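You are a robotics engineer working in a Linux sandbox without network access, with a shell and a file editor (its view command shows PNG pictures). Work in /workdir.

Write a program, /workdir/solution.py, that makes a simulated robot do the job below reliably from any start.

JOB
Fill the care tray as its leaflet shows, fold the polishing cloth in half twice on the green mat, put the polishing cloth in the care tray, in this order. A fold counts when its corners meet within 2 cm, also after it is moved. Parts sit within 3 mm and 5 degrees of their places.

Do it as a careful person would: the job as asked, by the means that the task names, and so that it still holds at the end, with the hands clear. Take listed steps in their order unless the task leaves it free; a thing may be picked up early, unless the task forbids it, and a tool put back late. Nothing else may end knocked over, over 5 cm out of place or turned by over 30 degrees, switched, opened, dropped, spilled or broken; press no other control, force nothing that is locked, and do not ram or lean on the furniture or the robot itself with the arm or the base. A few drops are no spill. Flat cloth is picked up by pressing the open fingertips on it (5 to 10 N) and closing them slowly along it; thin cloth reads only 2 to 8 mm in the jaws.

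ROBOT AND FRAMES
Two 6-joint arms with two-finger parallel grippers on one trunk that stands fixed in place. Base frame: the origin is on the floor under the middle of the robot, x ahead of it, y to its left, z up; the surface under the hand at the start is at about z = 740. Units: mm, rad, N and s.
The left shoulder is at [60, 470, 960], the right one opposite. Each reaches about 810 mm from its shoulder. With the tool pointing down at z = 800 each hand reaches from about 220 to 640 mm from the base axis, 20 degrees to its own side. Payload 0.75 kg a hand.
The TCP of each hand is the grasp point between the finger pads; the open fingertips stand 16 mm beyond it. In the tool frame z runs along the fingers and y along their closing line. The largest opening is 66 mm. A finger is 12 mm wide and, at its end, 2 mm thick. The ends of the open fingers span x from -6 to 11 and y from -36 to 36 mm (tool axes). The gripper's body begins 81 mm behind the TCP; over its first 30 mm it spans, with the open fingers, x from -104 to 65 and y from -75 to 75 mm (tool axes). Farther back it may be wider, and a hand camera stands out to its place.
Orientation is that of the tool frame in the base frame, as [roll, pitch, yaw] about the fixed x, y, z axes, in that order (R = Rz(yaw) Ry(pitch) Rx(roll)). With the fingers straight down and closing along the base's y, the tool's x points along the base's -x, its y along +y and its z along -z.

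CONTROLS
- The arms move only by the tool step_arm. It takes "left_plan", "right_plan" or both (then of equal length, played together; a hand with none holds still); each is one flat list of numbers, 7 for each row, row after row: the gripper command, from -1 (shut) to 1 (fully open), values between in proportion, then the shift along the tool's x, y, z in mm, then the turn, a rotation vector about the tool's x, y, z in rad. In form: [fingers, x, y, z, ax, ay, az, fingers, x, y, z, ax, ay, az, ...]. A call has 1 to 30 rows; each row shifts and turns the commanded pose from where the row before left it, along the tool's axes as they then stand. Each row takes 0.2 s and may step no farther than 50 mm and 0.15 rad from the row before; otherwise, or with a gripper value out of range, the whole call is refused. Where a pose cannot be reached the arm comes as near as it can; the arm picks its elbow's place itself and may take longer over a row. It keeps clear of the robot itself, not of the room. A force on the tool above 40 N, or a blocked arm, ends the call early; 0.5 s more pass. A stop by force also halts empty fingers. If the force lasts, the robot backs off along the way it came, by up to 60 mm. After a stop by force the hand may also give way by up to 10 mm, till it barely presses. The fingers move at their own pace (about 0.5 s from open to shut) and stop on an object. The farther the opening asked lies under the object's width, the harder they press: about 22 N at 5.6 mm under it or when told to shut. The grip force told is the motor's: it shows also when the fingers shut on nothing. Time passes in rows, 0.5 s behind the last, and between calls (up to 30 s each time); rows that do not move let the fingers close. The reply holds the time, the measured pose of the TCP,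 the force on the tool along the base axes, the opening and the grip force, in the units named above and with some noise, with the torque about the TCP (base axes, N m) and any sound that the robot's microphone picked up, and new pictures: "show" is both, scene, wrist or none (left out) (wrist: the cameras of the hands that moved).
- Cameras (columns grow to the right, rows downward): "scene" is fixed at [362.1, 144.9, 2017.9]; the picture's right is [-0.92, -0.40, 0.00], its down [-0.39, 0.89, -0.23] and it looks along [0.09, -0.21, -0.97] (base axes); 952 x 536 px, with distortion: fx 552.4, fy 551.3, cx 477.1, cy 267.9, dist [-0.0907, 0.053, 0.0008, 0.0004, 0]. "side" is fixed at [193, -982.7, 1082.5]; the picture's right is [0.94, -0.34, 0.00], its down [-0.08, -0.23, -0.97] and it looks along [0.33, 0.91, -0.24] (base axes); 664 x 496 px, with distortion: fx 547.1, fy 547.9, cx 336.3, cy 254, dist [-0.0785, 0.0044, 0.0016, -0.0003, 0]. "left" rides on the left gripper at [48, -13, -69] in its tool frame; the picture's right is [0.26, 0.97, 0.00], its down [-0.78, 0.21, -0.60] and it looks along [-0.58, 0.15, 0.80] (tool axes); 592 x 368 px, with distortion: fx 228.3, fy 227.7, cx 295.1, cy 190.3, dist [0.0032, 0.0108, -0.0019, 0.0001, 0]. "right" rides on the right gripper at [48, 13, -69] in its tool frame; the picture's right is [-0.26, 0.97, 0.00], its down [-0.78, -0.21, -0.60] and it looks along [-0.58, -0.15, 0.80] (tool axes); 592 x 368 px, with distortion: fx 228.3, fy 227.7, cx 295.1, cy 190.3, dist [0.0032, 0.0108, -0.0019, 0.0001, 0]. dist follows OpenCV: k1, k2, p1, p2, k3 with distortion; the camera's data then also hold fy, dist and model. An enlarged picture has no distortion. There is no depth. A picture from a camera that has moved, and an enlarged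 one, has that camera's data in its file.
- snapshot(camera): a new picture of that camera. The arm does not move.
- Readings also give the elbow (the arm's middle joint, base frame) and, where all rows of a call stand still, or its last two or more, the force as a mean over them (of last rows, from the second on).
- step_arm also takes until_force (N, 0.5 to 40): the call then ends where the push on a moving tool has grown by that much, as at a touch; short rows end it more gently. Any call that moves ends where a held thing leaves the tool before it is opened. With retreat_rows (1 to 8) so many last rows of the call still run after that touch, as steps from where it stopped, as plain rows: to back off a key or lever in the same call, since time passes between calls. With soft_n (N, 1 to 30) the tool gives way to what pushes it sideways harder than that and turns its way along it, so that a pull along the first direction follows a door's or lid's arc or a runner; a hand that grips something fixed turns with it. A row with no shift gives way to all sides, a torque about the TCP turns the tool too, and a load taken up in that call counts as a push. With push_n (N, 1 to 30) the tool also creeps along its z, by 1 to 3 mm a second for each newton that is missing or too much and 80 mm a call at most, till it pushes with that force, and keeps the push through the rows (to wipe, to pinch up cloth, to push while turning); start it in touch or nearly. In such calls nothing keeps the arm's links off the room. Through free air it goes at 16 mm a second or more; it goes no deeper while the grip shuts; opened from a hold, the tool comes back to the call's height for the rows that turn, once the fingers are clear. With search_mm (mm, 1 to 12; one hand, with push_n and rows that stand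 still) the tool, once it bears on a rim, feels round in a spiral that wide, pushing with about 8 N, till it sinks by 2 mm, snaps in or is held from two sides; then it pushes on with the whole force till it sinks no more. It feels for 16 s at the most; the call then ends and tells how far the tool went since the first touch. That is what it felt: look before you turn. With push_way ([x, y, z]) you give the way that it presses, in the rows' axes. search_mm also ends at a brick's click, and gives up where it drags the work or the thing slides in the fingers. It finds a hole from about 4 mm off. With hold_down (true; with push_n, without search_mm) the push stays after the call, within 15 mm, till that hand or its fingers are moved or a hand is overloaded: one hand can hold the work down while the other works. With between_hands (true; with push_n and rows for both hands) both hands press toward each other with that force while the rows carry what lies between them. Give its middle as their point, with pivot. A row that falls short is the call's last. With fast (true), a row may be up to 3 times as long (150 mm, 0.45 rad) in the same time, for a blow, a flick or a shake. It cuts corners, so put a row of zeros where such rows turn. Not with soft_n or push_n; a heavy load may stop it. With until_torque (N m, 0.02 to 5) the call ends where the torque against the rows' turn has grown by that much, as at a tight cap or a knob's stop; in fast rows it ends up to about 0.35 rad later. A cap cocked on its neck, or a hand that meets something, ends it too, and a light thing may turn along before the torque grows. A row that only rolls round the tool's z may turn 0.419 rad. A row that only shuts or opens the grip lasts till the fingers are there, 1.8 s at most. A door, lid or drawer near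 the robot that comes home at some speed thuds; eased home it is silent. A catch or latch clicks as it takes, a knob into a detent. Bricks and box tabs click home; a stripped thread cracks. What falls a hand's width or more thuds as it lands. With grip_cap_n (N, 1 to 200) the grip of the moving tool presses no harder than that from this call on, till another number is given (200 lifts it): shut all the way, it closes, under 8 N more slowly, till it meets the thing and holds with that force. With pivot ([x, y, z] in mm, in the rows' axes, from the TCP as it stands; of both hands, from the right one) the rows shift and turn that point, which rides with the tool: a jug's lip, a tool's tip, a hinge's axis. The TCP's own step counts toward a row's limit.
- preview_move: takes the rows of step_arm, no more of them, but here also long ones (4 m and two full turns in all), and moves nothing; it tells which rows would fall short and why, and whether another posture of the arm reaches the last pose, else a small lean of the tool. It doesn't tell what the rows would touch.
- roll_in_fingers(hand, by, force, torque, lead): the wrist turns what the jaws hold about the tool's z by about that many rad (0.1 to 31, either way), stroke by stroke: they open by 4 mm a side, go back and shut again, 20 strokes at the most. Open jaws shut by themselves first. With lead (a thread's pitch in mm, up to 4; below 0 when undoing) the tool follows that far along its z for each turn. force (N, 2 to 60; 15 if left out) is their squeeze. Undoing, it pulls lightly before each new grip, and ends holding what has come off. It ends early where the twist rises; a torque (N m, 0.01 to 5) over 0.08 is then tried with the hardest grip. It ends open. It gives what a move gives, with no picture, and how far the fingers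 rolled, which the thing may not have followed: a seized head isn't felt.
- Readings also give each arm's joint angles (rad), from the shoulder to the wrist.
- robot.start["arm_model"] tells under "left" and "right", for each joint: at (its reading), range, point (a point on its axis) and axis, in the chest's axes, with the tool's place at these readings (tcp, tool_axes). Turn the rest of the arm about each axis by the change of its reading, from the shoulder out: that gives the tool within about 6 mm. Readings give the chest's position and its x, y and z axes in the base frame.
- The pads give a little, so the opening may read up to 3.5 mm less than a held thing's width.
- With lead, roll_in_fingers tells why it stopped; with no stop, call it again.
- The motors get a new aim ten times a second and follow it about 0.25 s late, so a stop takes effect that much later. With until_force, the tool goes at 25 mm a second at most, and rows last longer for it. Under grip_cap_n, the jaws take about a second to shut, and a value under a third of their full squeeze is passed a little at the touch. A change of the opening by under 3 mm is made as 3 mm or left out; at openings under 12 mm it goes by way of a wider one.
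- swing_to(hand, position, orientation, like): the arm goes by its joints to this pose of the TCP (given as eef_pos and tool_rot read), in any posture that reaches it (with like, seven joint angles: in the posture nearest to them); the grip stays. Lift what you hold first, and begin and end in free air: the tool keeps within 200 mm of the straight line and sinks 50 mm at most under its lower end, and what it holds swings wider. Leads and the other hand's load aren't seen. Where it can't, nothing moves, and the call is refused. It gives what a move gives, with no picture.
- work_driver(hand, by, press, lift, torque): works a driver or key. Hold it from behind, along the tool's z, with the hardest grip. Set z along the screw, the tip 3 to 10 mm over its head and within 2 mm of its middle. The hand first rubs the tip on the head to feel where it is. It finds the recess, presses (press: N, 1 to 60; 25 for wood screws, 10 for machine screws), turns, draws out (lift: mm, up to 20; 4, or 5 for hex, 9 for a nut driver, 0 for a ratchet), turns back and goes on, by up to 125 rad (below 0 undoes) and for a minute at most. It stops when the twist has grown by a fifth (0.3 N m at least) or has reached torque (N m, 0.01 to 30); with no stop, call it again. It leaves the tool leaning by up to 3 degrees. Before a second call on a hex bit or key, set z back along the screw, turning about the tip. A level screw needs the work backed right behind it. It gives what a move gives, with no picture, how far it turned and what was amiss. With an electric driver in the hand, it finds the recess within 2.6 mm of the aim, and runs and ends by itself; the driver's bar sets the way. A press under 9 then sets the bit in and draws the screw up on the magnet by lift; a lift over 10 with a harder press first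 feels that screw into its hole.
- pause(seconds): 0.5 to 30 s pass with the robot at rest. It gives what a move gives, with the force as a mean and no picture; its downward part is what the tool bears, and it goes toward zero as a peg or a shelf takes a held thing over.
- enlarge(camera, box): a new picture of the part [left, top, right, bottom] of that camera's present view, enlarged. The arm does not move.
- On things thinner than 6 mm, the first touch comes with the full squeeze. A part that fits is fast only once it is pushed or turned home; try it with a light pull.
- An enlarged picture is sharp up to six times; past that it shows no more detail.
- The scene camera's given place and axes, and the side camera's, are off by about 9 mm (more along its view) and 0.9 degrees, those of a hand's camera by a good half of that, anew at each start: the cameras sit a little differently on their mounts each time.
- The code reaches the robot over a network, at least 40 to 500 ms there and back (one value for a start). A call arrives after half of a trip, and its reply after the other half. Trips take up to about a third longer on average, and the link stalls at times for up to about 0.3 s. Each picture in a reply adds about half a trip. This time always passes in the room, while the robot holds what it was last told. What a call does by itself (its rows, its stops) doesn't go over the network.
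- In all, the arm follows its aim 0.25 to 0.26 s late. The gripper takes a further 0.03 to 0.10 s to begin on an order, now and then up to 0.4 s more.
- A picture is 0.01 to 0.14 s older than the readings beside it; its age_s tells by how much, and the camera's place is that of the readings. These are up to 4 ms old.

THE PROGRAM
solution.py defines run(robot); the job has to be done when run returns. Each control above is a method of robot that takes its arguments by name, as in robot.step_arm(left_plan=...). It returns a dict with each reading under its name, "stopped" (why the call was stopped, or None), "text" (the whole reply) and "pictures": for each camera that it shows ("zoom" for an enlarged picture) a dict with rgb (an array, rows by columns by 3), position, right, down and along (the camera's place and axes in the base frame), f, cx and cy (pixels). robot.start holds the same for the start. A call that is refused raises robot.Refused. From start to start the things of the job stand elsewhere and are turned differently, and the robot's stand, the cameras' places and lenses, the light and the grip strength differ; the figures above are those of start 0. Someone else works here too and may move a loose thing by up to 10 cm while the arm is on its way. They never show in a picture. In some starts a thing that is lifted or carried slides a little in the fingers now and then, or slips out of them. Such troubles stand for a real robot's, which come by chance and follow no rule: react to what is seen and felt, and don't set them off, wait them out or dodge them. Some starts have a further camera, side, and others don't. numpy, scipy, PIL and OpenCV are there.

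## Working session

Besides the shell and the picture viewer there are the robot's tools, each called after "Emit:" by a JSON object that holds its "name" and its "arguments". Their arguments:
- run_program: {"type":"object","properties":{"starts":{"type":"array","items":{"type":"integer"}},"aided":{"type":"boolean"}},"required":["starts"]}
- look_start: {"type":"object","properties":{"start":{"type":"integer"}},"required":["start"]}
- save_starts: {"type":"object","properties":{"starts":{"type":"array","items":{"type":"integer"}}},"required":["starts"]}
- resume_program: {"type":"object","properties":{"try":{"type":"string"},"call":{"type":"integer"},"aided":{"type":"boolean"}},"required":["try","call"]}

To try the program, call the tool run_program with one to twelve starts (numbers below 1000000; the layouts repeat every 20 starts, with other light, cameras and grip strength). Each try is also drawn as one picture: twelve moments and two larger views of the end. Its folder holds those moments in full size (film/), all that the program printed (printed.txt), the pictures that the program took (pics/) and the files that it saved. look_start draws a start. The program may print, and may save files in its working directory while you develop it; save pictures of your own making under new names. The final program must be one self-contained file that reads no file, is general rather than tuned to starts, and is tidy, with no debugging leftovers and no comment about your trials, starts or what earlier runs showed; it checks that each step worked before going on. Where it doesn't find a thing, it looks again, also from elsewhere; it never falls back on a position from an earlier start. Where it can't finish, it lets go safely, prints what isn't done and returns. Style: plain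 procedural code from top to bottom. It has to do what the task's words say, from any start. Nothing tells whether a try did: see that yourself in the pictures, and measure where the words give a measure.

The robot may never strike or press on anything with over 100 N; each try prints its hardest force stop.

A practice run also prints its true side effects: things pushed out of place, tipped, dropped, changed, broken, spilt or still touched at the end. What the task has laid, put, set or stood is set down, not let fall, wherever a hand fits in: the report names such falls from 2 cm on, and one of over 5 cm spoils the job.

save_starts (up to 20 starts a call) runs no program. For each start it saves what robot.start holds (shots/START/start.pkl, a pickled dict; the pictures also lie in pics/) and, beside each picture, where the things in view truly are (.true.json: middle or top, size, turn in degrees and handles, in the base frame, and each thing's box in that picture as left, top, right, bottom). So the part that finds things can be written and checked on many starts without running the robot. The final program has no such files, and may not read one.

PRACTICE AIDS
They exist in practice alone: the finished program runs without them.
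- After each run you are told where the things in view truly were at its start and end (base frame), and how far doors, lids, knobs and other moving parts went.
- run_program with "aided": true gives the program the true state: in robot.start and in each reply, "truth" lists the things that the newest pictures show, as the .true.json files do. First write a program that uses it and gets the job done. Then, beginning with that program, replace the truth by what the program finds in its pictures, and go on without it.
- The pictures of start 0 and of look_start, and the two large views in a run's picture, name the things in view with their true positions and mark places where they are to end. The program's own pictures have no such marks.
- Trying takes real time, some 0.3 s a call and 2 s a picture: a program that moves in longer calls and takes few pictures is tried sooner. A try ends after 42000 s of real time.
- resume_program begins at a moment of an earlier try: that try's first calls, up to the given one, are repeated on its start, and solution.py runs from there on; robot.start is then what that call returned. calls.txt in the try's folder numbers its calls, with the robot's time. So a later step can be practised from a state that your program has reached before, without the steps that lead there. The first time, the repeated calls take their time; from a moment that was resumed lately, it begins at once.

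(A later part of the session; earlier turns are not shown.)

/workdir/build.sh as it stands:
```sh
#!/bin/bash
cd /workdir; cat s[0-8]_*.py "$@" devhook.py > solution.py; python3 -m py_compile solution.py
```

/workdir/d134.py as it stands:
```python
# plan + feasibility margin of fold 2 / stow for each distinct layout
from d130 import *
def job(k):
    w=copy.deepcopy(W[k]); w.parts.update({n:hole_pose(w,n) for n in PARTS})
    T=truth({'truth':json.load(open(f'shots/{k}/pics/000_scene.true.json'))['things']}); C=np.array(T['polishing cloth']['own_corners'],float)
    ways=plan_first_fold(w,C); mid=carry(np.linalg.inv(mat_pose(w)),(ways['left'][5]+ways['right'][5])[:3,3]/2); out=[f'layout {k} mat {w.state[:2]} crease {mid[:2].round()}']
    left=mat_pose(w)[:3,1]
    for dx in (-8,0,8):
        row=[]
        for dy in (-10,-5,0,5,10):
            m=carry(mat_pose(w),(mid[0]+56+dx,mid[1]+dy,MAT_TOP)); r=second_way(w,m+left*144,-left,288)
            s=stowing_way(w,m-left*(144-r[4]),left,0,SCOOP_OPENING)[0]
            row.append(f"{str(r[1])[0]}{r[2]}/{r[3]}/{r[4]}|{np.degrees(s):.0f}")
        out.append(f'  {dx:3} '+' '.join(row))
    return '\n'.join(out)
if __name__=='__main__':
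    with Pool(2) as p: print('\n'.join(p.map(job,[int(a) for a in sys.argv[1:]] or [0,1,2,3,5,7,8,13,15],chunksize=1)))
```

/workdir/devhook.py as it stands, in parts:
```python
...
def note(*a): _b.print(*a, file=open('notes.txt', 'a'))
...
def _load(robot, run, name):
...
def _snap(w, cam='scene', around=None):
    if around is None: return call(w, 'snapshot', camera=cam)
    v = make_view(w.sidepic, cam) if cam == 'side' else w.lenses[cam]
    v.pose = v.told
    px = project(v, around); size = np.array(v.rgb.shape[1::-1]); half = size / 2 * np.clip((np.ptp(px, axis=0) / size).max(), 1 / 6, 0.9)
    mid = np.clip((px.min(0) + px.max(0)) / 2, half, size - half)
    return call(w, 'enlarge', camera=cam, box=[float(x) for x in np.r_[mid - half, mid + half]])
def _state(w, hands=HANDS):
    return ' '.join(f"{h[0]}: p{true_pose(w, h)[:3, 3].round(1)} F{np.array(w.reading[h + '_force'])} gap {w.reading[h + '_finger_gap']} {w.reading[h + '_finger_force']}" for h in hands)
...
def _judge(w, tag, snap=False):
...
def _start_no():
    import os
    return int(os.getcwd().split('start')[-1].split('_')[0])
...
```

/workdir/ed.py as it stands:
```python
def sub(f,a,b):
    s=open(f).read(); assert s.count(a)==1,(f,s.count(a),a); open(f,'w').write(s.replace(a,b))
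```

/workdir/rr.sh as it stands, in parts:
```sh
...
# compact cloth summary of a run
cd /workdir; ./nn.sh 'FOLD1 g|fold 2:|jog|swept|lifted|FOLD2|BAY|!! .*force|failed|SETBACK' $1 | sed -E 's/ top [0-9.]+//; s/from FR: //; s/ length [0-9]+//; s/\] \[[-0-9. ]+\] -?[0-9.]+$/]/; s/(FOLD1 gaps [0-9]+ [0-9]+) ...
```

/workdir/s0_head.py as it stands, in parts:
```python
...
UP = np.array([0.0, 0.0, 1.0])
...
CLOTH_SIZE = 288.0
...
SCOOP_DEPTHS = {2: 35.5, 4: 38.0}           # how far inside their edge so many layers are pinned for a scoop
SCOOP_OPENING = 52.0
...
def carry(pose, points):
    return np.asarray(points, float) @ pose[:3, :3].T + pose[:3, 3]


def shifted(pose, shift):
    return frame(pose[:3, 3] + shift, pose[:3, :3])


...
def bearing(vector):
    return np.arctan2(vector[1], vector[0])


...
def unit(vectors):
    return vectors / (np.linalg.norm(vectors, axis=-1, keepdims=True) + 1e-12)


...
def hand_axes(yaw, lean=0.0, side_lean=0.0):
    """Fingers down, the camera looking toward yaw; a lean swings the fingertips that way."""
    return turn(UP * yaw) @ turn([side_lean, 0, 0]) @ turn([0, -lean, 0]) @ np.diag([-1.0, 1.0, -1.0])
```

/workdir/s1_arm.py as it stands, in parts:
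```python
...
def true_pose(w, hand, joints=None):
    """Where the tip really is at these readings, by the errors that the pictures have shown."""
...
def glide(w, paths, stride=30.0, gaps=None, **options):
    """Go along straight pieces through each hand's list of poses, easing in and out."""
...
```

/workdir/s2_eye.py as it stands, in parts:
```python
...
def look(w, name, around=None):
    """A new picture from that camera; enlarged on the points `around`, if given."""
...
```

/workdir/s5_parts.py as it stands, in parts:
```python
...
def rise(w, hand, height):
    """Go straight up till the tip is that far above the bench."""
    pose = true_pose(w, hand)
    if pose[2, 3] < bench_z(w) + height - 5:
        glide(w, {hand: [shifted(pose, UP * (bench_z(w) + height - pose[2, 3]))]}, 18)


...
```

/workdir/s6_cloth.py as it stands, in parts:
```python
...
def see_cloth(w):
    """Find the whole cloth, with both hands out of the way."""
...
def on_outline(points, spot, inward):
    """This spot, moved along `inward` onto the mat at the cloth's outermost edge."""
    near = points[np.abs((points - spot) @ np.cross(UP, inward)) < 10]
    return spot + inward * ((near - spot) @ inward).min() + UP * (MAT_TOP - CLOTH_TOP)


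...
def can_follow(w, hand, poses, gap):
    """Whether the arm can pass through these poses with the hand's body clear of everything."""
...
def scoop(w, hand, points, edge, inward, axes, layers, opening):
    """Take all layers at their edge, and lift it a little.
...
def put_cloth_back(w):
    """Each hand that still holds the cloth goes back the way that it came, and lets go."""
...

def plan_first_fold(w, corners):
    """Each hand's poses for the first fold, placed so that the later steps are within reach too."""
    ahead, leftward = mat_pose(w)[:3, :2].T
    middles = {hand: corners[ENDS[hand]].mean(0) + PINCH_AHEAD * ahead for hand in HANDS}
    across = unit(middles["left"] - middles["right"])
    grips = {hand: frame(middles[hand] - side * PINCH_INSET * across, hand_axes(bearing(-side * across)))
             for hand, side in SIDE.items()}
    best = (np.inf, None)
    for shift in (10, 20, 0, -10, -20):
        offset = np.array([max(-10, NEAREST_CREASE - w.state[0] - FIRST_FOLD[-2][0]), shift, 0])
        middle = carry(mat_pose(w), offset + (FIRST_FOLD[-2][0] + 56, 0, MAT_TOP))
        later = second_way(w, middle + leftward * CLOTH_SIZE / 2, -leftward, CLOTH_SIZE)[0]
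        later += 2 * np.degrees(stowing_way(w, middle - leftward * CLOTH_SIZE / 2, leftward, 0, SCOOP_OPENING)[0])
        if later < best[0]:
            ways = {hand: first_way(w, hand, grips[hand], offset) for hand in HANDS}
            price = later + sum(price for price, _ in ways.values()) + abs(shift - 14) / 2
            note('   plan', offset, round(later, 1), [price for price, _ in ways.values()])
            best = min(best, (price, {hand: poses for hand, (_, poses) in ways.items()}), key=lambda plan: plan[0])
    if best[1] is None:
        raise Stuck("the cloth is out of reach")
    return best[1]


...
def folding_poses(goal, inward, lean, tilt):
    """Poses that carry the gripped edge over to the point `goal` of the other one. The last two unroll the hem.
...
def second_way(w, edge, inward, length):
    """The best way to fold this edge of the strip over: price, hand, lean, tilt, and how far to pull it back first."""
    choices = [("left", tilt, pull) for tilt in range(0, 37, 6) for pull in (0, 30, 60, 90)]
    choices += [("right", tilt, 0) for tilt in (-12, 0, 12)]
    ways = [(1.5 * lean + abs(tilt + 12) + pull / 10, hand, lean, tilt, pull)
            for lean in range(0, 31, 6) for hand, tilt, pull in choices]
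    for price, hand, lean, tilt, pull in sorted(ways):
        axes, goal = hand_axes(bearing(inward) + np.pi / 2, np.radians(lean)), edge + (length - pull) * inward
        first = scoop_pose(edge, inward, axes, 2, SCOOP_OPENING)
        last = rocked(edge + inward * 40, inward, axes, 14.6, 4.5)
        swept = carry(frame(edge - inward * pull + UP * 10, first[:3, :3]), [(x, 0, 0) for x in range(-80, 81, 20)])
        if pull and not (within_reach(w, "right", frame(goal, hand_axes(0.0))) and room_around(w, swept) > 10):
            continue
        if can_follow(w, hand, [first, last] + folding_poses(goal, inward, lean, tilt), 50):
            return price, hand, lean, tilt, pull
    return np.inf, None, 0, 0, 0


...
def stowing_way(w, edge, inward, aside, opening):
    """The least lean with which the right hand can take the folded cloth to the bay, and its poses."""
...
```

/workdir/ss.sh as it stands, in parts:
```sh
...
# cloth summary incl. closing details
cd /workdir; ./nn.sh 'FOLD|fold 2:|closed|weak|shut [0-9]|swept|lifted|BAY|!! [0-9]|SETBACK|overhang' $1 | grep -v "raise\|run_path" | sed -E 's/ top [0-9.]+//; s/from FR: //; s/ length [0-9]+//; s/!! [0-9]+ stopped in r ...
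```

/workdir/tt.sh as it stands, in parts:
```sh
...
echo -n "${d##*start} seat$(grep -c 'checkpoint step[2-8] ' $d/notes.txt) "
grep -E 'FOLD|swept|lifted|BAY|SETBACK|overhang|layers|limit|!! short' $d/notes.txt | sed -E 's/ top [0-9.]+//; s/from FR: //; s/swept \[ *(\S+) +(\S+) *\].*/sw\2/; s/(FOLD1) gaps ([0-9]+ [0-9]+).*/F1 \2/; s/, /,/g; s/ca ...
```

```bash
cd /workdir && python3 - <<'E'
from ed import sub
sub('s6_cloth.py','''    ways = [(1.5 * lean + abs(tilt + 12) + pull / 10, hand, lean, tilt, pull)
            for lean in range(0, 31, 6) for hand, tilt, pull in choices]
''','''    ways = [(1.5 * lean + abs(tilt + 12) + 3 * max(0, lean - 24, tilt - 24) + pull / 10, hand, lean, tilt, pull)
            for lean in (0, 6, 12, 18, 21, 24, 27, 30, 33) for hand, tilt, pull in choices]
''')
sub('s6_cloth.py','''        if can_follow(w, hand, [first, last] + folding_poses(goal, inward, lean, tilt), 50):
''','''        if can_follow(w, hand, [first, last] + folding_poses(goal, inward, lean, tilt), 32):
''')
sub('s6_cloth.py','''        later = second_way(w, middle + leftward * CLOTH_SIZE / 2, -leftward, CLOTH_SIZE)[0]
''','''        later = max(second_way(w, middle + leftward * (CLOTH_SIZE / 2 + error), -leftward, CLOTH_SIZE)[0]
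                    for error in (-4, 4))
''')
E
sed -i 's/^def job(k):/def job(k):\n    P=[]; dd2.note=lambda *a:P.append(" ".join(map(str,a[1:])))/; s/^    return .\\n..join(out)/    return "\\n".join(out+[" ; ".join(P)])/' d134.py; time python3 d134.py
```

```text
layout 0 mat [ 520. -115.] crease [-155.  -10.]
   -8 r18/-12/0|inf r18/-12/0|0 r18/-12/0|0 r21/0/0|0 r24/0/0|0
    0 r18/-12/0|inf r18/-12/0|0 r21/0/0|0 r24/0/0|0 r27/0/0|0
    8 r18/-12/0|inf r21/0/0|0 r24/0/0|0 r24/0/0|0 r27/0/0|0
[-10  10   0] 76.5 [16, 24] ; [-10  20   0] 93.0 [16, 24] ; [-10   0   0] 61.5 [24, 24] ; [-10 -10   0] 48.0 [24, 32]
layout 1 mat [470. -65.] crease [-148.   20.]
   -8 l0/18/90|0 l0/18/90|0 l0/18/90|0 l0/18/90|0 l0/12/90|0
    0 l0/18/90|0 l0/18/90|0 l0/18/90|0 l0/18/90|0 l0/18/90|0
    8 l0/24/90|0 l0/18/90|0 l0/18/90|0 l0/18/90|0 l0/18/90|0
[-3. 10.  0.] 45.0 [0, 16] ; [-3. 20.  0.] 39.0 [0, 16] ; [-3.  0.  0.] 45.0 [0, 16] ; [ -3. -10.   0.] 45.0 [0, 16]
layout 2 mat [470. -15.] crease [-148.   10.]
   -8 l0/12/90|0 l0/6/90|0 l0/6/90|0 l0/6/90|0 l0/6/90|0
    0 l0/12/90|0 l0/12/90|0 l0/6/90|0 l0/6/90|0 l0/6/90|0
    8 l0/12/90|0 l0/12/90|0 l0/12/90|0 l0/6/90|0 l0/6/90|0
[-3. 10.  0.] 27.0 [8, 8] ; [-3. 20.  0.] 27.0 [8, 8] ; [-3.  0.  0.] 33.0 [8, 8] ; [ -3. -10.   0.] 33.0 [8, 16]
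layout 3 mat [470.  35.] crease [-148.   20.]
   -8 l0/0/60|0 l0/0/60|0 l0/0/60|0 l0/0/60|0 l0/0/60|0
    0 l0/0/90|0 l0/0/60|0 l0/0/60|0 l0/0/60|0 l0/0/60|0
    8 l0/0/90|0 l0/0/90|0 l0/0/60|0 l0/0/60|0 l0/0/60|0
[-3. 10.  0.] 21.0 [16, 0] ; [-3. 20.  0.] 18.0 [16, 0] ; [-3.  0.  0.] 21.0 [16, 8] ; [ -3. -10.   0.] 21.0 [16, 8]
layout 5 mat [420. -15.] crease [-98.  10.]
   -8 l0/18/60|0 l0/24/30|0 l0/24/30|0 l0/18/30|0 l0/18/30|0
    0 l0/18/60|0 l0/24/30|0 l0/24/30|0 l0/24/30|0 l0/18/30|0
    8 l0/18/60|0 l0/24/30|0 l0/24/30|0 l0/24/30|0 l0/24/30|0
[47. 10.  0.] 39.0 [8, 8] ; [47. 20.  0.] 39.0 [8, 8] ; [47.  0.  0.] 39.0 [8, 8] ; [ 47. -10.   0.] 42.0 [8, 16]
layout 7 mat [420.  35.] crease [-98.  10.]
   -8 l0/6/60|0 l0/12/30|0 l0/12/30|0 l0/6/30|0 l0/6/30|0
    0 l0/6/60|0 l0/12/30|0 l0/12/30|0 l0/12/30|0 l0/6/30|0
    8 l0/6/60|0 l0/12/30|0 l0/12/30|0 l0/12/30|0 l0/12/30|0
[47. 10.  0.] 27.0 [16, 8] ; [47. 20.  0.] 27.0 [16, 8] ; [47.  0.  0.] 27.0 [16, 8] ; [ 47. -10.   0.] 30.0 [16, 16]
layout 8 mat [470.  85.] crease [-148.   10.]
   -8 l0/0/30|0 l0/0/30|0 l0/0/30|0 l0/0/0|0 l0/0/0|0
    0 l0/0/30|0 l0/0/30|0 l0/0/30|0 l0/0/30|0 l0/0/30|0
    8 l0/0/30|0 l0/0/30|0 l0/0/30|0 l0/0/30|0 l0/0/30|0
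[-3. 10.  0.] 15.0 [24, 0] ; [-3. 20.  0.] 15.0 [24, 0] ; [-3.  0.  0.] 15.0 [24, 0] ; [ -3. -10.   0.] 18.0 [16, 0]
layout 13 mat [520. -15.] crease [-155.   20.]
   -8 l0/12/90|0 l0/12/90|0 l0/12/90|0 l0/12/90|0 l0/12/90|0
    0 l0/18/90|0 l0/12/90|0 l0/12/90|0 l0/12/90|0 l0/12/90|0
    8 l0/18/90|0 l0/18/90|0 l0/12/90|0 l0/12/90|0 l0/12/90|0
[-10  10   0] 39.0 [8, 8] ; [-10  20   0] 33.0 [8, 8] ; [-10   0   0] 39.0 [8, 16] ; [-10 -10   0] 45.0 [8, 16]
layout 15 mat [520.  35.] crease [-155.   20.]
   -8 l0/0/90|6 l0/0/90|12 l0/0/90|12 l0/0/90|12 l0/6/60|6
    0 l0/6/90|12 l0/0/90|12 l0/0/90|12 l0/6/60|6 l0/6/60|6
    8 l0/6/90|12 l0/12/60|0 l0/12/60|6 l0/6/60|6 l0/6/60|6
[-10  10   0] 27.0 [16, 16] ; [-10  20   0] 24.0 [16, 8] ; [-10   0   0] 27.0 [16, 16] ; [-10 -10   0] 33.0 [16, 16]
real	0m20.339s
user	0m36.077s
sys	0m0.079s
```

```bash
cd /workdir && python3 - <<'E'
from ed import sub
sub('s6_cloth.py','''        later = max(second_way(w, middle + leftward * (CLOTH_SIZE / 2 + error), -leftward, CLOTH_SIZE)[0]
                    for error in (-4, 4))
        later += 2 * np.degrees(stowing_way(w, middle - leftward * CLOTH_SIZE / 2, leftward, 0, SCOOP_OPENING)[0])
''','''        later = np.mean([later_price(w, middle + error * leftward, leftward) for error in (-6, 0, 6)])
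''')
sub('s6_cloth.py','''def plan_first_fold(w, corners):
''','''def later_price(w, middle, leftward):
    """The price of folding and stowing a strip that lies with its middle at this point."""
    folding = second_way(w, middle + leftward * CLOTH_SIZE / 2, -leftward, CLOTH_SIZE)[0]
    return folding + 2 * np.degrees(stowing_way(w, middle - leftward * CLOTH_SIZE / 2, leftward, 0, SCOOP_OPENING)[0])


def plan_first_fold(w, corners):
''')
sub('s6_cloth.py','for shift in (10, 20, 0, -10, -20):','for shift in (10, 20, 0, -6, -12, -20):')
E
python3 d134.py 0 1 5 7 2 15 | cut -c1-200
```

```text
layout 0 mat [ 520. -115.] crease [-155.  -12.]
   -8 r18/-12/0|inf r18/-12/0|0 r18/-12/0|0 r21/0/0|0 r24/0/0|0
    0 r18/-12/0|inf r18/-12/0|0 r21/0/0|0 r24/0/0|0 r24/0/0|0
    8 r18/-12/0|inf r21/0/0|0 r21/0/0|0 r24/0/0|0 r27/0/0|0
[-10  10   0] 71.0 [16, 24] ; [-10  20   0] 90.5 [16, 24] ; [-10   0   0] 61.5 [24, 24] ; [-10  -6   0] 51.0 [24, 24] ; [-10 -12   0] 39.5 [24, 32]
layout 1 mat [470. -65.] crease [-148.   20.]
   -8 l0/18/90|0 l0/18/90|0 l0/18/90|0 l0/18/90|0 l0/12/90|0
    0 l0/18/90|0 l0/18/90|0 l0/18/90|0 l0/18/90|0 l0/18/90|0
    8 l0/24/90|0 l0/18/90|0 l0/18/90|0 l0/18/90|0 l0/18/90|0
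[-3. 10.  0.] 41.0 [0, 16] ; [-3. 20.  0.] 39.0 [0, 16] ; [-3.  0.  0.] 45.0 [0, 16] ; [-3. -6.  0.] 45.0 [0, 16] ; [ -3. -12.   0.] 48.0 [0, 16]
layout 5 mat [420. -15.] crease [-98.  20.]
   -8 l0/24/30|0 l0/18/30|0 l0/18/30|0 l0/18/30|0 l0/18/30|0
    0 l0/24/30|0 l0/24/30|0 l0/18/30|0 l0/18/30|0 l0/18/30|0
    8 l0/24/30|0 l0/24/30|0 l0/24/30|0 l0/18/30|0 l0/18/30|0
[47. 10.  0.] 39.0 [8, 8] ; [47. 20.  0.] 35.0 [8, 8] ; [47.  0.  0.] 37.0 [8, 8] ; [47. -6.  0.] 38.0 [8, 8] ; [ 47. -12.   0.] 40.0 [8, 16]
layout 7 mat [420.  35.] crease [-98.  20.]
   -8 l0/12/30|0 l0/6/30|0 l0/6/30|0 l0/6/30|0 l0/6/30|0
    0 l0/12/30|0 l0/12/30|0 l0/6/30|0 l0/6/30|0 l0/6/30|0
    8 l0/12/30|0 l0/12/30|0 l0/12/30|0 l0/6/30|0 l0/6/30|0
[47. 10.  0.] 27.0 [16, 8] ; [47. 20.  0.] 23.0 [16, 8] ; [47.  0.  0.] 25.0 [16, 8] ; [47. -6.  0.] 24.0 [16, 8] ; [ 47. -12.   0.] 26.0 [16, 16]
layout 2 mat [470. -15.] crease [-148.   20.]
   -8 l0/6/90|0 l0/6/90|0 l0/6/90|0 l0/0/90|0 l0/0/90|0
    0 l0/6/90|0 l0/6/90|0 l0/6/90|0 l0/6/90|0 l0/0/90|0
    8 l0/12/90|0 l0/6/90|0 l0/6/90|0 l0/6/90|0 l0/6/90|0
[-3. 10.  0.] 29.0 [8, 8] ; [-3. 20.  0.] 27.0 [8, 8] ; [-3.  0.  0.] 31.0 [8, 8] ; [-3. -6.  0.] 33.0 [8, 8] ; [ -3. -12.   0.] 33.0 [8, 16]
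layout 15 mat [520.  35.] crease [-155.   20.]
   -8 l0/0/90|6 l0/0/90|12 l0/0/90|12 l0/0/90|12 l0/6/60|6
    0 l0/6/90|12 l0/0/90|12 l0/0/90|12 l0/6/60|6 l0/6/60|6
    8 l0/6/90|12 l0/12/60|0 l0/12/60|6 l0/6/60|6 l0/6/60|6
[-10  10   0] 25.0 [16, 16] ; [-10  20   0] 22.0 [16, 8] ; [-10   0   0] 27.0 [16, 16] ; [-10  -6   0] 27.0 [16, 16] ; [-10 -12   0] 29.0 [16, 16]
```

```bash
cd /workdir && python3 - <<'E'
from ed import sub
sub('s6_cloth.py','''        later = np.mean([later_price(w, middle + error * leftward, leftward) for error in (-6, 0, 6)])
''','''        later = np.mean([min(300, later_price(w, middle + error * leftward, leftward)) for error in (-10, 0, 10)])
''')
sub('s6_cloth.py','for shift in (10, 20, 0, -6, -12, -20):','for shift in (20, 10, 0, -7, -14):')
E
python3 d134.py 0 1 3 8 13 | cut -c1-200; sed -n '/checkpoint step11/,/checkpoint step12/p' runs/138_start601/notes.txt | cut -c1-200;  sed -n '/checkpoint step9/,/checkpoint step10/p' runs/138_start601/notes.txt | cut -c1-200 | tail -14; grep -c jog runs/138*/notes.txt
```

```text
layout 0 mat [ 520. -115.] crease [-155.   -7.]
   -8 r18/-12/0|0 r18/-12/0|0 r21/0/0|0 r24/0/0|0 r24/0/0|0
    0 r18/-12/0|0 r21/0/0|0 r24/0/0|0 r24/0/0|0 r27/0/0|0
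    8 r21/0/0|0 r21/0/0|0 r24/0/0|0 r27/0/0|0 r30/0/0|0
[-10  20   0] 85.0 [16, 24] ; [-10  10   0] 79.5 [16, 24] ; [-10   0   0] 60.0 [24, 24] ; [-10  -7   0] 45.5 [24, 32]
layout 1 mat [470. -65.] crease [-148.   20.]
   -8 l0/18/90|0 l0/18/90|0 l0/18/90|0 l0/18/90|0 l0/12/90|0
    0 l0/18/90|0 l0/18/90|0 l0/18/90|0 l0/18/90|0 l0/18/90|0
    8 l0/24/90|0 l0/18/90|0 l0/18/90|0 l0/18/90|0 l0/18/90|0
[-3. 20.  0.] 39.0 [0, 16] ; [-3. 10.  0.] 41.0 [0, 16] ; [-3.  0.  0.] 43.0 [0, 16] ; [-3. -7.  0.] 48.0 [0, 16]
layout 3 mat [470.  35.] crease [-148.   20.]
   -8 l0/0/60|0 l0/0/60|0 l0/0/60|0 l0/0/60|0 l0/0/60|0
    0 l0/0/90|0 l0/0/60|0 l0/0/60|0 l0/0/60|0 l0/0/60|0
    8 l0/0/90|0 l0/0/90|0 l0/0/60|0 l0/0/60|0 l0/0/60|0
[-3. 20.  0.] 19.0 [16, 0] ; [-3. 10.  0.] 20.0 [16, 0] ; [-3.  0.  0.] 21.0 [16, 8] ; [-3. -7.  0.] 21.0 [16, 8]
layout 8 mat [470.  85.] crease [-148.   20.]
   -8 l0/0/30|0 l0/0/0|0 l0/0/0|0 l0/0/0|0 l0/0/0|0
    0 l0/0/30|0 l0/0/30|0 l0/0/30|0 l0/0/0|0 l0/0/0|0
    8 l0/0/30|0 l0/0/30|0 l0/0/30|0 l0/0/30|0 l0/0/0|0
[-3. 20.  0.] 14.0 [24, 0] ; [-3. 10.  0.] 15.0 [24, 0] ; [-3.  0.  0.] 16.0 [24, 0] ; [-3. -7.  0.] 16.0 [16, 0]
layout 13 mat [520. -15.] crease [-155.   20.]
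   -8 l0/12/90|0 l0/12/90|0 l0/12/90|0 l0/12/90|0 l0/12/90|0
    0 l0/18/90|0 l0/12/90|0 l0/12/90|0 l0/12/90|0 l0/12/90|0
    8 l0/18/90|0 l0/18/90|0 l0/12/90|0 l0/12/90|0 l0/12/90|0
[-10  20   0] 35.0 [8, 8] ; [-10  10   0] 37.0 [8, 8] ; [-10   0   0] 39.0 [8, 16] ; [-10  -7   0] 41.0 [8, 16]
checkpoint step11 after call 295
   cloth [[-168, 155], [-165, -131], [-23, -129], [-26, 159]] area 418
fold 2: left lean 0 tilt 18 pull 90 length 288
   outside 0
   land left [0.4 0.6]
   felt [-12.8  39. ] [3.2 2.3] 11.7
   jog 1.4 [ 1.6 36.7] [1.  6.5] 8.2
   step 32 [-32.2  -0.9] [1.2] 1.2 0.0 [-3.7, 6.4, 13.9]
   step 29 [-28.3  -0.1] [1.1] 1.2 0.3 [-3.2, 4.2, 13.7]
   step 25 [-24.4  -0.2] [1.1] 1.2 0.1 [-0.8, 2.9, 13.5]
   step 22 [-20.7   0.4] [1.5] 1.6 -0.2 [-0.6, 1.8, 12.9]
   step 18 [-15.8   2.3] [2.1] 2.1 -0.1 [2.2, -2.2, 9.8]
   step 15 [-17.   -2.7] [3.9] 3.9 0.2 [-1.9, 3.0, 15.0]
   swept [21.  35.3] [1.1 5.1] 15.0
   closed 14.9 1
   shut 4.7 33
   lifted 3.1 33
SETBACK the left hand may hold only the upper layer 316
   cloth [[-165, 155], [-165, -129], [-23, -130], [-39, 161]] area 409
fold 2: left lean 0 tilt 18 pull 90 length 286
   outside 0
   land left [-0.4 -0.9]
   felt [-11.   40.1] [2.9 2.4] 14.1
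   jog 1.6 [-0.4 34.9] [0.9 5.9] 8.8
   step 32 [-31.    0.8] [1.4] 1.3 0.1 [-2.0, 5.9, 13.9]
   step 29 [-28.8  -0.9] [1.2] 1.3 0.1 [-2.3, 5.6, 11.5]
   step 25 [-24.1   0. ] [1.2] 1.3 0.2 [-3.8, 5.8, 11.2]
   step 22 [-19.8   1.5] [1.7] 1.7 -0.0 [0.0, 1.3, 14.1]
   step 18 [-16.7   1.4] [2.2] 2.2 0.0 [0.8, -0.1, 12.7]
   step 15 [-15.9  -1.3] [4.1] 4.0 0.1 [-0.2, 3.2, 12.4]
   swept [22.1 36.7] [1.  5.1] 12.4
   closed 15.2 1
   shut 3.7 33
   lifted 2.8 33
   cloth [[-175, 84], [-172, -42], [-31, -40], [-32, 84]] area 182
   pulled [-7. 88.  0.] yaw -88.6 taut 253.4
FOLD1 gaps 45 5 [6, 21, -39] [0, -5, -2] top 812.0
   laid [1. 2. 2.] 2.8
   cloth [[-175, 104], [-174, -39], [-31, -39], [-31, 116]] area 221
FOLD2 worst 33 from FR: NR [-1, -5, -2] NL [-12, 26, 4] FL [-11, 4, 4] top 773.0
checkpoint step12 after call 342
   closed 2.2 18
   shut 2.2 18
   land right [-1.8 -2.4]
   land right [2.1 2. ]
   closed 8.4 4
   shut 2.5 21
   cloth [[-124, 173], [-107, -114], [143, -98], [123, 183]] area 601
   skews [-3.  -0.5] lengths [248. 250.]
   hang 247.9 [2.2, 18.4, 2.5, 21.0]
   hanging [[-4, 158, 29], [-8, -126, 21], [-1, -126, 22], [-1, 158, 30]]
   HANG near, far [133, 132, 134, 133]
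   cloth [[-168, 155], [-165, -131], [-23, -129], [-26, 159]] area 418
FOLD1 gaps 4 2 [0, -3, -2] [0, -1, -2] top 746.0
checkpoint step10 after call 293
runs/138_start601/notes.txt:3
runs/138_start607/notes.txt:3
runs/138_start724/notes.txt:2
runs/138_start727/notes.txt:2
runs/138_start730/notes.txt:3
runs/138_start781/notes.txt:2
runs/138_start787/notes.txt:2
runs/138_start789/notes.txt:2
runs/138_start790/notes.txt:2
runs/138_start800/notes.txt:0
runs/138_start801/notes.txt:2
```

```bash
cd /workdir; for d in runs/1[0-3]*; do [ -f $d/notes.txt ] && grep -q "upper layer" $d/notes.txt && echo "${d#runs/} $(grep -E 'FOLD1|lifted|shut|BAY|FOLD2|fold 2|jog' $d/notes.txt | sed -n '/FOLD1/,$p' | sed -E 's/ top [0-9.]+//; s/from FR: //; s/FOLD1 gaps/F1/; s/, /,/g; s/lifted (\S+).*/l\1/; s/shut (\S+).*/s\1/; s/worst //; s/FOLD2/F2/; s/N[RL] |FL //g; s/fold 2: (.).*/|\1/; s/jog \S+ (\[[^]]*\]).*/j\1/' | tr '\n' ' ' | tr -s ' ' | cut -c1-330)"; done
```

```text
104_start461 F1 4 4 [0,-3,-2] [-2,-3,0] |l j[ 0.5 36.1] s4.1 l2.9 |l j[-0.8 35.2] s2.7 l2.7 F1 8 8 [0,-7,4] [-1,-8,-1] F2 19 [-2,-8,-1] [-12,4,10] [-4,-12,10] F2 sq16 17 [-3,0,-2] [-8,0,11] [-3,-15,7] F2 sq18 18 [-2,0,-2] [-7,-3,12] [-3,-16,6] j[-1.2 36.7] s3.6 l3.5 BAY 15 [0,0,-2] [0,-6,11] [3,-14,3] 
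104_start470 F1 2 2 [-1,-1,-2] [-1,-2,-1] |l j[ 0.9 36.7] s4.0 l3.0 |l j[-3. 32.8] s2.8 l2.8 F1 31 11 [9,1,-30] [-4,-10,-2] F2 36 [-4,-9,-2] [-14,25,4] [-18,5,4] F2 sq16 15 [-6,-3,-2] [-9,9,5] [-12,-6,4] j[-0.9 38.1] s4.2 l4.0 BAY 17 [-1,1,-2] [1,14,4] [-5,-2,3] 
108_start503 F1 4 2 [-2,-3,-1] [0,-1,-2] |l j[ 1.9 37.5] s2.9 l2.5 |l j[-1.5 34.8] s4.7 l2.9 F1 5 7 [3,-4,-1] [-2,-7,-1] F2 37 [-3,-8,-1] [-12,26,12] [-3,9,10] F2 sq16 17 [-1,7,-2] [4,14,8] [5,1,8] j[ 0.8 38.9] s3.6 l3.6 BAY 13 [8,8,-2] [7,9,6] [9,3,3] 
109_start507 F1 3 2 [-3,0,-1] [-1,0,-2] |l j[-5. 31.3] s3.2 l2.5 |l j[ 0.1 35.4] s3.4 l3.2 F2 42 [0,-6,-1] [-32,11,21] [-19,-16,9] F2 sq16 27 [-6,-2,-1] [-20,-1,18] [-14,-20,6] F2 sq18 25 [-6,-2,-1] [-12,-6,12] [-12,-21,5] j[ 2.3 39.9] s3.6 l3.6 BAY 22 [-7,-1,-2] [-1,-4,6] [-11,-19,0] 
110_start507 
111_start503 F1 7 8 [-1,-7,1] [-2,-8,-1] F2 32 [-2,-8,-1] [-17,14,16] [-13,-4,8] 
121_start541 F1 26 9 [-24,9,0] [1,9,-2] |l j[-0.6 35.5] s2.6 l2.6 |l j[-0. 34.8] s2.6 l2.6 F1 49 5 [-43,2,-23] [1,5,-2] F2 30 [1,6,-2] [-16,8,15] [5,-8,1] F2 sq16 25 [1,6,-1] [-3,-1,15] [13,-13,0] F2 sq18 26 [1,6,-1] [0,0,17] [14,-13,0] j[-1.6 36.6] s4.0 l3.3 BAY 201 [23,185,23] [12,-7,7] [18,-15,0] 
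121_start547 F1 16 11 [10,-11,-7] [0,-11,-2] |l j[-13.4 23.9] s2.6 l2.4 |l j[ 1.3 36.7] s6.6 l3.7 F1 42 13 [10,2,-41] [-1,-13,-2] F2 31 [-1,-12,-2] [-9,11,15] [-23,-13,2] F2 sq16 33 [-4,-12,-2] [11,3,12] [-9,-20,-1] F2 sq18 30 [-4,-11,-2] [7,-4,12] [-12,-23,-2] j[-1.3 37.5] s3.7 l3.7 BAY 31 [-4,-5,-2] [11,0,13] [-8,-20,-2] 
122_start590 F1 2 2 [-2,0,-1] [0,0,-2] |l j[-2.6 34.3] s9.2 |l j[ 2.9 38.3] s2.8 l2.6 |l j[-1.8 34.4] s9.4 |l j[ 6. 41.] s9.2 |l j[ 2.1 37.6] s3.7 l2.9 F1 7 4 [-4,-5,2] [-1,-3,-2] F2 22 [-1,-3,-2] [-10,15,7] [-5,4,6] F2 sq16 18 [0,0,-2] [-13,1,11] [-9,-5,9] j[-2. 37.1] s7.4 l7.2 BAY 12 [0,1,-2] [-4,9,6] [-2,2,5] 
128_start623 F1 17 42 [-2,-17,0] [-39,-16,1] |l j[-5. 31.4] s3.8 l3.2 F1 24 51 [-2,-24,0] [-44,-25,1] s1.7 s0.0 s2.0 s2.3 s2.3 F1 31 21 [-31,3,0] [-21,1,0] s2.3 s6.7 s8.4 s8.7 F1 34 38 [-27,21,0] [-38,-1,0] s2.3 s8.1 s7.8 s8.1 F1 30 39 [-17,25,0] [-39,-2,0] |l j[-2.4 34. ] s2.9 l2.6 F1 37 39 [-29,22,4] [-39,-2,0] |l j[-2.8 33.3] s2.9 l2.3 F1
128_start625 F1 2 3 [-2,0,-1] [2,2,-1] |l j[ 1.7 37.6] s5.2 l5.2 F1 3 3 [-3,0,-1] [2,2,-1] s2.2 s1.9 s2.2 s1.9 F1 52 28 [-44,27,0] [2,28,-3] |l j[-5.6 30.2] s2.6 l2.2 F1 47 29 [-43,19,5] [2,29,-3] s1.9 s1.9 s1.9 s2.2 F1 58 26 [-56,13,0] [-23,12,0] |l j[ 1.9 37.3] s3.3 l3.3 F1 57 25 [-57,3,-1] [-24,7,1] s1.9 s3.0 F1 142 16 [-93,-108,0] [10,11
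131_start622 F1 36 17 [-33,15,0] [1,17,0] F1 36 17 [-33,15,0] [1,17,0] F1 15 4 [-15,-1,0] [-3,2,-2] F1 6 5 [-5,-3,0] [-4,-2,-2] |l j[-2.7 33.3] s2.4 l2.4 |l j[-4.3 32.3] s3.3 l3.1 F2 36 [-8,-13,-1] [-34,4,12] [-14,-14,3] 
131_start625 F1 7 13 [-1,7,-2] [7,11,-2] F1 7 13 [-1,7,-2] [7,11,-2] F1 7 3 [-1,7,-2] [-1,2,-2] |l j[-2.8 33.3] s3.7 l3.3 |l j[ 0.5 36. ] s3.0 l2.6 F1 18 2 [-6,6,-16] [0,1,-2] F2 13 [0,1,-2] [-1,8,9] [0,4,3] 
132_start673 F1 14 33 [-1,14,-2] [29,16,2] F1 14 6 [-1,14,-2] [-5,-4,-1] |l j[-9. 28.] s3.1 l2.9 |l j[-1.1 34.4] s8.6 |l j[-4. 31.7] s9.2 |l j[-2.6 33.4] s3.4 l3.2 F1 43 5 [-7,23,-36] [-4,-3,-1] F2 23 [-4,-3,-1] [-11,17,7] [-5,13,3] F2 sq16 17 [-6,9,-1] [2,4,7] [10,5,4] j[-0.5 37.3] s2.9 j[ 1.7 39.5] s3.1 j[-4. 34.3] s3.1 j[-3.8 34.4] s6.5 l
132_start695 F1 33 15 [-29,15,0] [1,15,-1] F1 12 5 [-12,2,0] [-2,4,-1] |l j[-5.5 31.1] s2.9 l2.9 |l j[ 1.6 37.6] s2.7 l2.7 F1 18 4 [-16,-7,-4] [-2,3,-1] F2 24 [-2,3,-2] [-17,3,16] [-1,-5,5] F2 sq16 14 [-2,3,-2] [-7,-3,10] [0,-5,5] j[-2.5 36.9] s4.2 l4.2 BAY 15 [-10,-1,-1] [-5,5,7] [2,2,7] 
136_start787 F1 2 2 [-1,-1,-1] [-1,-1,-2] |l j[ 2.7 37.8] s4.7 l2.5 |l j[-8.6 28.4] s2.8 l2.8 F1 12 15 [5,-6,-9] [-7,-13,-1] F2 19 [-7,-12,-1] [-12,5,5] [-10,-12,5] F2 sq16 18 [-11,-7,-2] [-8,-2,5] [-7,-16,6] j[-0.3 37.7] s3.5 l3.5 BAY 18 [-8,6,-2] [1,12,5] [-3,-5,3] 
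136_start789 F1 17 8 [17,-4,-1] [-5,-6,-2] F1 5 8 [0,5,-2] [-5,-6,-2] |l j[-2.1 34.1] s2.8 l2.8 |l j[ 0.4 36.2] s2.8 l2.8 F1 22 7 [-9,7,-19] [-3,-6,-2] F2 11 [-3,-5,-2] [-6,-2,8] [-6,-8,3] j[ 3.9 41.6] s3.7 l3.7 BAY 14 [-2,2,-2] [7,10,5] [3,2,3] 
136_start790 F1 2 4 [1,-2,-1] [0,-3,-2] |l j[-12.1 25.3] s3.0 l3.0 |l j[ 1. 36.9] s3.7 l3.7 F1 17 4 [-11,-6,-11] [0,-3,-2] F2 33 [0,-3,-2] [-4,18,8] [-11,-14,6] F2 sq16 20 [0,-2,-2] [-12,-6,9] [-12,-16,4] F2 sq18 20 [0,-2,-2] [-9,-2,9] [-12,-16,4] j[-2. 36.9] s3.3 l3.3 BAY 22 [0,1,-2] [-4,-12,5] [-7,-20,1] 
138_start601 F1 4 2 [0,-3,-2] [0,-1,-2] |l j[ 1.6 36.7] s4.7 l3.1 |l j[-0.4 34.9] s3.7 l2.8 F1 45 5 [6,21,-39] [0,-5,-2] F2 33 [-1,-5,-2] [-12,26,4] [-11,4,4] F2 sq16 17 [-1,0,-2] [-11,12,5] [-9,-1,4] j[ 0.6 39. ] s3.7 l3.7 BAY 19 [-2,8,-1] [-1,18,5] [-3,4,4] 
```

```bash
cd /workdir; for r in 104_start461 104_start470 104_start463 108_start503 109_start507 122_start590 121_start541 121_start547 098_start413 098_start414 096_start406 096_start410 096_start400 132_start695 131_start625 136_start787 136_start790 138_start601; do echo $r $(ls runs/$r | grep -E "ckpt|log" | sed 's/ckpt_//;s/.pkl//' | tr '\n' ' '); done; ls -la runs/138_start601/ckpt_step11.pkl; sed -n 90,140p devhook.py; cat q29.py; ls runs/138_start601/pics | grep -c side
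```

```text
104_start461 step1 step10 step11 step12 step13 step2 step3 step4 step5 step6 step7 step8 step9
104_start470 step1 step10 step11 step12 step13 step2 step3 step4 step5 step6 step7 step8 step9
104_start463 step1 step10 step11 step12 step13 step2 step3 step4 step5 step6 step7 step8 step9
108_start503 step1 step10 step11 step12 step13
109_start507 step1 step10 step11 step12 step13 step9 log
122_start590 step10 step11 step12 step13
121_start541 step1 step10 step11 step12 step13
121_start547 step10 step11 step12 step13
098_start413 step1 step10 step11 step12 step13 step2 step3 step4 step5 step6 step7 step8 step9
098_start414 step1 step10 step11 step12 step13 step2 step3 step4 step5 step6 step7 step8 step9
096_start406 step1 step10 step11 step12 step2 step3 step4 step5 step6 step7 step8 step9
096_start410 step1 step10 step11 step12 step2 step3 step4 step5 step6 step7 step8 step9
096_start400 step1 step10 step11 step12 step2 step3 step4 step5 step6 step7 step8 step9
132_start695
131_start625 log
136_start787
136_start790
138_start601 step1 step10 step11 step12 step13 step14 step2 step3 step4 step5 step6 step7 step8 step9 log
-rw-r--r-- 1 agent agent 31645441 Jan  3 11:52 runs/138_start601/ckpt_step11.pkl
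def _sidepic(w):
    import json
    d = json.load(open('/workdir/runs/033_start12/pics/000_side.json')); L = _pickle.load(open('/workdir/runs/033_start12/log.pkl', 'rb'))
    p = dict(L[0][2]['pictures']['side']); p['rgb'] = cv2.imdecode(p['png'], 1); w.sidepic = p; w.film = True

def _start_no():
    import os
    return int(os.getcwd().split('start')[-1].split('_')[0])
def _own(w):
    r = _snap(w, 'scene', carry(mat_pose(w), oblong((-60, 0, 0), (140, 200), 2)[:, 0])); c = _truth(r).get('polishing cloth')
    return _mine(w, r, c['own_corners'])

def _close0(w, hand):
    if getattr(w, 'close', False): look(w, hand, carry(true_pose(w, hand), [(x, y, 0) for x in (-25, 25) for y in (-45, 45)]))

_PEEKS = []
def _peek(w, hand, edge, inward, v):
    _PEEKS.append((edge, inward, v.pose, v.focal, v.centre, v.rgb, v.hidden, w.casts[hand])); _pickle.dump(_PEEKS, open('peeks.pkl', 'wb'))
def _shot(w, hand):
    look(w, hand, carry(true_pose(w, hand), [(x, y, z) for x in (-25, 25) for y in (-70, 70) for z in (-10, 40)]))
def _limit(w):
    T = _truth(w.robot.start); m = w.true_mat; lim = 99
    for n, t in T.items():
        if n in PARTS and t['centre'][0] < m[0] + 25 + max(0, 467 - m[0]) - 30 + t['size'][0] / 2: lim = min(lim, t['centre'][1] - t['size'][0] / 2 - 5 - (m[1] + 150))
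    w.pull_limit = lim; note('pull limit', lim)

_RIDGES = []
def _ridge(w, hand):
    v = look(w, hand, carry(true_pose(w, hand), [(x, y, 0) for x in (-10, 35) for y in (-30, 30)]))
    _RIDGES.append((hand, true_pose(w, hand), v.pose, v.focal, v.centre, cv2.imencode('.png', v.rgb)[1], np.packbits(v.hidden), w.casts[hand])); _pickle.dump(_RIDGES, open('ridges.pkl', 'wb'))

_CORN = []
def _keep_corner(w, v, corner, tag):
    r = _last_truth(w); c = _truth(r).get('polishing cloth') if r else None
    C = carry(np.linalg.inv(corner), _mine(w, r, c['own_corners'])) if c else None
    _CORN.append(dict(tag=tag, kind='y90', corner=corner, pose=v.pose, focal=v.focal, centre=v.centre, png=cv2.imencode('.png', v.rgb)[1], hidden=np.packbits(v.hidden), cast=w.casts[v.name], C=C))
    _pickle.dump(_CORN, open('corn.pkl', 'wb'))
    if c: note('   corner', C[:, :2].round().astype(int).tolist())

if '_close' not in globals(): _close = _close0

class _Hybrid:
    """Replays the logged replies of calls first+1..last, then hands over to the robot."""
    def __init__(s, robot, run, first, last):
        L = _pickle.load(open(f'/workdir/runs/{run}/log.pkl', 'rb')); s._r, s.Refused, s.log = robot, robot.Refused, robot.log
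        un = lambda r: dict(r, pictures={c: dict(p, rgb=cv2.imdecode(p['png'], 1)[:, :, ::-1]) for c, p in r['pictures'].items()})
        s.todo = [(n, un(r)) for n, _, r in L[first + 1:last + 1]]; s.start = dict(un(L[first][2]), truth=L[0][2].get('truth', []))
    def __getattr__(s, name):
        def f(**kw):
            if s.todo:
                n, r = s.todo.pop(0); assert n == name, (n, name); return r

STATES = {503: ('108', 'step10'), 461: ('104', 'step10'), 470: ('104', 'step10'), 463: ('104', 'step10'), 413: ('098', 'step10'), 414: ('098', 'step10'),
          406: ('096', 'step9'), 410: ('096', 'step9'), 507: ('109', 'step9'), 509: ('109', 'step9'), 501: ('108', 'step10'), 505: ('108', 'step10'), 474: ('104', 'step10'), 466: ('104', 'step10')}
def run(robot):
    n = _start_no(); w = _load(robot, f'{STATES[n][0]}_start{n}', STATES[n][1]); w.robot.start.setdefault('truth', [])
    persist(w, change_cloth, fold_second, "folded once", "folded twice")
    persist(w, square_cloth)
    persist(w, change_cloth, stow_cloth, "folded twice", "in the tray")
2
```

```bash
cd /workdir && cat > q40.py <<'E'

# scoop variants on a bad state; variant.txt holds a dict
V = eval(open('/workdir/variant.txt').read())
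STATES = {601: ('138', 'step11'), 503: ('108', 'step10'), 461: ('104', 'step10'), 470: ('104', 'step10'), 507: ('109', 'step9'), 590: ('122', 'step10')}
_rock, _soc = rock, shut_on_cloth
def _pic(w, hand):
    look(w, hand, carry(true_pose(w, hand), [(x, y, 0) for x in (-25, 70) for y in (-45, 45)]))
def rock(w, hand, *a, **k):
    r = _rock(w, hand, *a, **k)
    if V.get('film'): _pic(w, hand)
    return r
def shut_on_cloth(w, hand, thinnest, thickest, force):
    r = _soc(w, hand, thinnest, thickest, V.get('push', force))
    if V.get('film'): _pic(w, hand)
    return r
def run(robot):
    n = _start_no(); w = _load(robot, f'{STATES[n][0]}_start{n}', STATES[n][1]); w.robot.start.setdefault('truth', []); hand = 'left'
    for v in V['seq']:
        V.update(v); SCOOP_DEPTHS[2] = V.get('depth', 35.5); note('VAR', v)
        corners, points = see_cloth(w); _judge(w, 'SHAPE'); _judge(w, 'FOLD1')
        inward = unit(corners[2] - corners[3])
        edge = on_outline(points, corners[[0, 3]].mean(0) + V.get('aside', 0) * np.cross(UP, inward), inward)
        try:
            scoop(w, hand, points, edge, inward, hand_axes(bearing(inward) + np.pi / 2), 2, SCOOP_OPENING + max(0, SCOOP_DEPTHS[2] - 35.5))
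            if V.get('film'):
                _pic(w, hand); glide(w, {hand: [shifted(true_pose(w, hand), UP * 25 + inward * 10)]}, 8); _pic(w, hand)
                p = true_pose(w, hand)[:3, 3]; _snap(w, 'scene', np.array([p + (x, y, 0) for x in (-90, 90) for y in (-90, 90)])); _judge(w, 'SHAPE'); note('   up', _state(w, [hand]))
        except Setback as s: note('SETBACK', s)
        put_cloth_back(w); rise(w, hand, 130)
    corners, points = see_cloth(w); _judge(w, 'SHAPE'); _judge(w, 'FOLD1')
E
echo "dict(film=1, seq=[{}, {}, {}])" > variant.txt; ./build.sh q40.py
```

```text
(no output)
```

Emit:
{"name": "resume_program", "arguments": {"try": "138_start601", "call": 295, "aided": true}}

```text
start 601: the program ran to its end; ended at 888 s after 107 calls; force stops 0; side effects: none; picture: runs/139_start601/film.png
truly, at the start (base frame, mm): polish tin middle [390.0, 226.0, 758.0], turned -56.0 degrees; oil bottle middle [627.0, 172.0, 784.0], turned 140.0 degrees; wax brush middle [643.0, 236.0, 781.0], turned -105.0 degrees; beech touch up pen middle [500.0, 170.0, 792.0], turned -90.0 degrees; white touch up pen middle [500.0, 250.0, 792.0], turned -90.0 degrees; beech filler stick middle [301.0, 187.0, 770.0], turned 121.0 degrees; white filler stick middle [412.0, 150.0, 770.0], turned -106.0 degrees; polishing cloth middle [482.0, -29.0, 744.0], its own corners [[330.0, 98.0, 743.0], [348.0, -179.0, 743.0], [633.0, -147.0, 743.0], [618.0, 108.0, 743.0]], 94% lying open; green mat top [470.0, -65.0, 742.0], turned -90.0 degrees; care tray top [526.0, -370.0, 744.0], turned -90.0 degrees; care tray middle [470.0, -370.0, 755.0], turned -90.0 degrees; small drawer box middle [570.0, 530.0, 762.0], turned -90.0 degrees
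truly, at the end (base frame, mm): polish tin middle [348.0, -305.0, 764.0], turned -99.0 degrees; oil bottle middle [395.0, -349.0, 790.0], turned 60.0 degrees; wax brush middle [332.0, -366.0, 787.0], turned 147.0 degrees; beech touch up pen middle [400.0, -405.0, 794.0], turned -135.0 degrees; white touch up pen middle [401.0, -451.0, 794.0], turned -120.0 degrees; beech filler stick middle [345.0, -406.0, 776.0], turned 90.0 degrees; white filler stick middle [345.0, -449.0, 776.0], turned -90.0 degrees; polishing cloth middle [377.0, -50.0, 744.0], its own corners [[432.0, 96.0, 743.0], [448.0, -193.0, 743.0], [448.0, -190.0, 745.0], [436.0, 97.0, 743.0]], 50% lying open; green mat top [470.0, -65.0, 742.0], turned -90.0 degrees; care tray top [526.0, -370.0, 744.0], turned -90.0 degrees; riser side middle [365.0, -680.0, 780.0], turned 90.0 degrees; riser divider middle [435.0, -680.0, 780.0], turned 90.0 degrees; riser side middle [505.0, -680.0, 780.0], turned 90.0 degrees; care tray middle [470.0, -370.0, 755.0], turned -90.0 degrees; small drawer box middle [570.0, 530.0, 762.0], turned -90.0 degrees
cpu 4.0
```

```bash
cd /workdir; grep -E "VAR|SHAPE|FOLD|jog|swept|shut|lifted|up |SETB" runs/139_start601/notes.txt | cut -c1-150; ls runs/139_start601/pics/*.png | wc -l;  ls runs/139_start601/pics/*.png | head -24 | xargs -n1 basename | tr '\n' ' '; cat montage.py
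```

```text
VAR {}
SHAPE [[447, 92, 743], [450, -195, 743], [450, -194, 745], [447, 95, 745]] top 746.0 0.52
FOLD1 gaps 4 2 [0, -3, -2] [0, -1, -2] top 746.0
   jog 1.1 [ 1.1 36.2] [1.1 6.5] -0.4
   swept [21.8 36.3] [1.  4.7] 14.4
   shut 4.3 33
   lifted 4.3 33
SHAPE [[419, 85, 754], [450, -194, 743], [450, -191, 745], [420, 88, 761]] top 783.0 0.48
   up l: p[368.9  52.  765.5] F[ 0.3  0.6 -2.4] gap 4.3 33.1
VAR {}
SHAPE [[433, 95, 743], [450, -194, 743], [450, -191, 745], [438, 96, 743]] top 760.0 0.5
FOLD1 gaps 5 4 [-5, -1, 0] [0, -3, -2] top 760.0
   jog 1.3 [ 0.4 36.6] [0.9 6.6] 11.5
   swept [22.8 37.2] [1.1 4.9] 14.0
   shut 2.8 33
   lifted 2.8 34
SHAPE [[421, 86, 766], [450, -194, 743], [450, -191, 745], [427, 81, 785]] top 792.0 0.47
   up l: p[370.3  47.6 765.9] F[-0.5 -0.7 -2.7] gap 2.8 33.2
VAR {}
SHAPE [[433, 95, 743], [450, -194, 743], [450, -191, 745], [436, 96, 744]] top 765.0 0.5
FOLD1 gaps 3 4 [-3, -1, -1] [0, -3, -2] top 765.0
   jog 1.5 [-0.7 35.5] [0.8 6.2] 12.0
   swept [25.3 38.2] [1.  4.3] 15.5
   shut 2.8 33
   lifted 2.8 33
SHAPE [[422, 83, 771], [450, -194, 743], [450, -191, 745], [428, 79, 786]] top 795.0 0.47
   up l: p[368.2  43.9 766.5] F[ 0.4 -0.6 -2.6] gap 2.8 32.8
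SHAPE [[434, 95, 743], [450, -194, 743], [450, -191, 745], [438, 96, 743]] top 765.0 0.5
FOLD1 gaps 4 4 [-4, -1, 0] [0, -3, -2] top 765.0
48
343_zoom.png 344_scene.png 345_zoom.png 347_zoom.png 352_zoom.png 354_zoom.png 356_zoom.png 358_zoom.png 360_zoom.png 362_zoom.png 364_zoom.png 367_zoom.png 369_zoom.png 371_zoom.png 373_zoom.png 374_zoom.png 380_scene.png 381_zoom.png 383_zoom.png 388_zoom.png 390_zoom.png 392_zoom.png 394_zoom.png 396_zoom.png import cv2, numpy as np, sys
def montage(files, cols, out, scale=1.0, labels=None):
    ims=[cv2.imread(f) if isinstance(f,str) else f for f in files]
    ims=[cv2.resize(i,None,fx=scale,fy=scale,interpolation=cv2.INTER_AREA if scale<1 else cv2.INTER_CUBIC) for i in ims]
    h=max(i.shape[0] for i in ims); w=max(i.shape[1] for i in ims)
    rows=(len(ims)+cols-1)//cols
    M=np.zeros((rows*h,cols*w,3),np.uint8)
    for k,i in enumerate(ims):
        r,c=divmod(k,cols); M[r*h:r*h+i.shape[0],c*w:c*w+i.shape[1]]=i
        lab=labels[k] if labels else (files[k].split('/')[-1] if isinstance(files[k],str) else str(k))
        cv2.putText(M,str(lab),(c*w+4,r*h+16),0,0.5,(0,0,255),1)
    cv2.imwrite(out,M)
if __name__=='__main__':
    montage(sys.argv[4:],int(sys.argv[2]),sys.argv[1],float(sys.argv[3]))
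```

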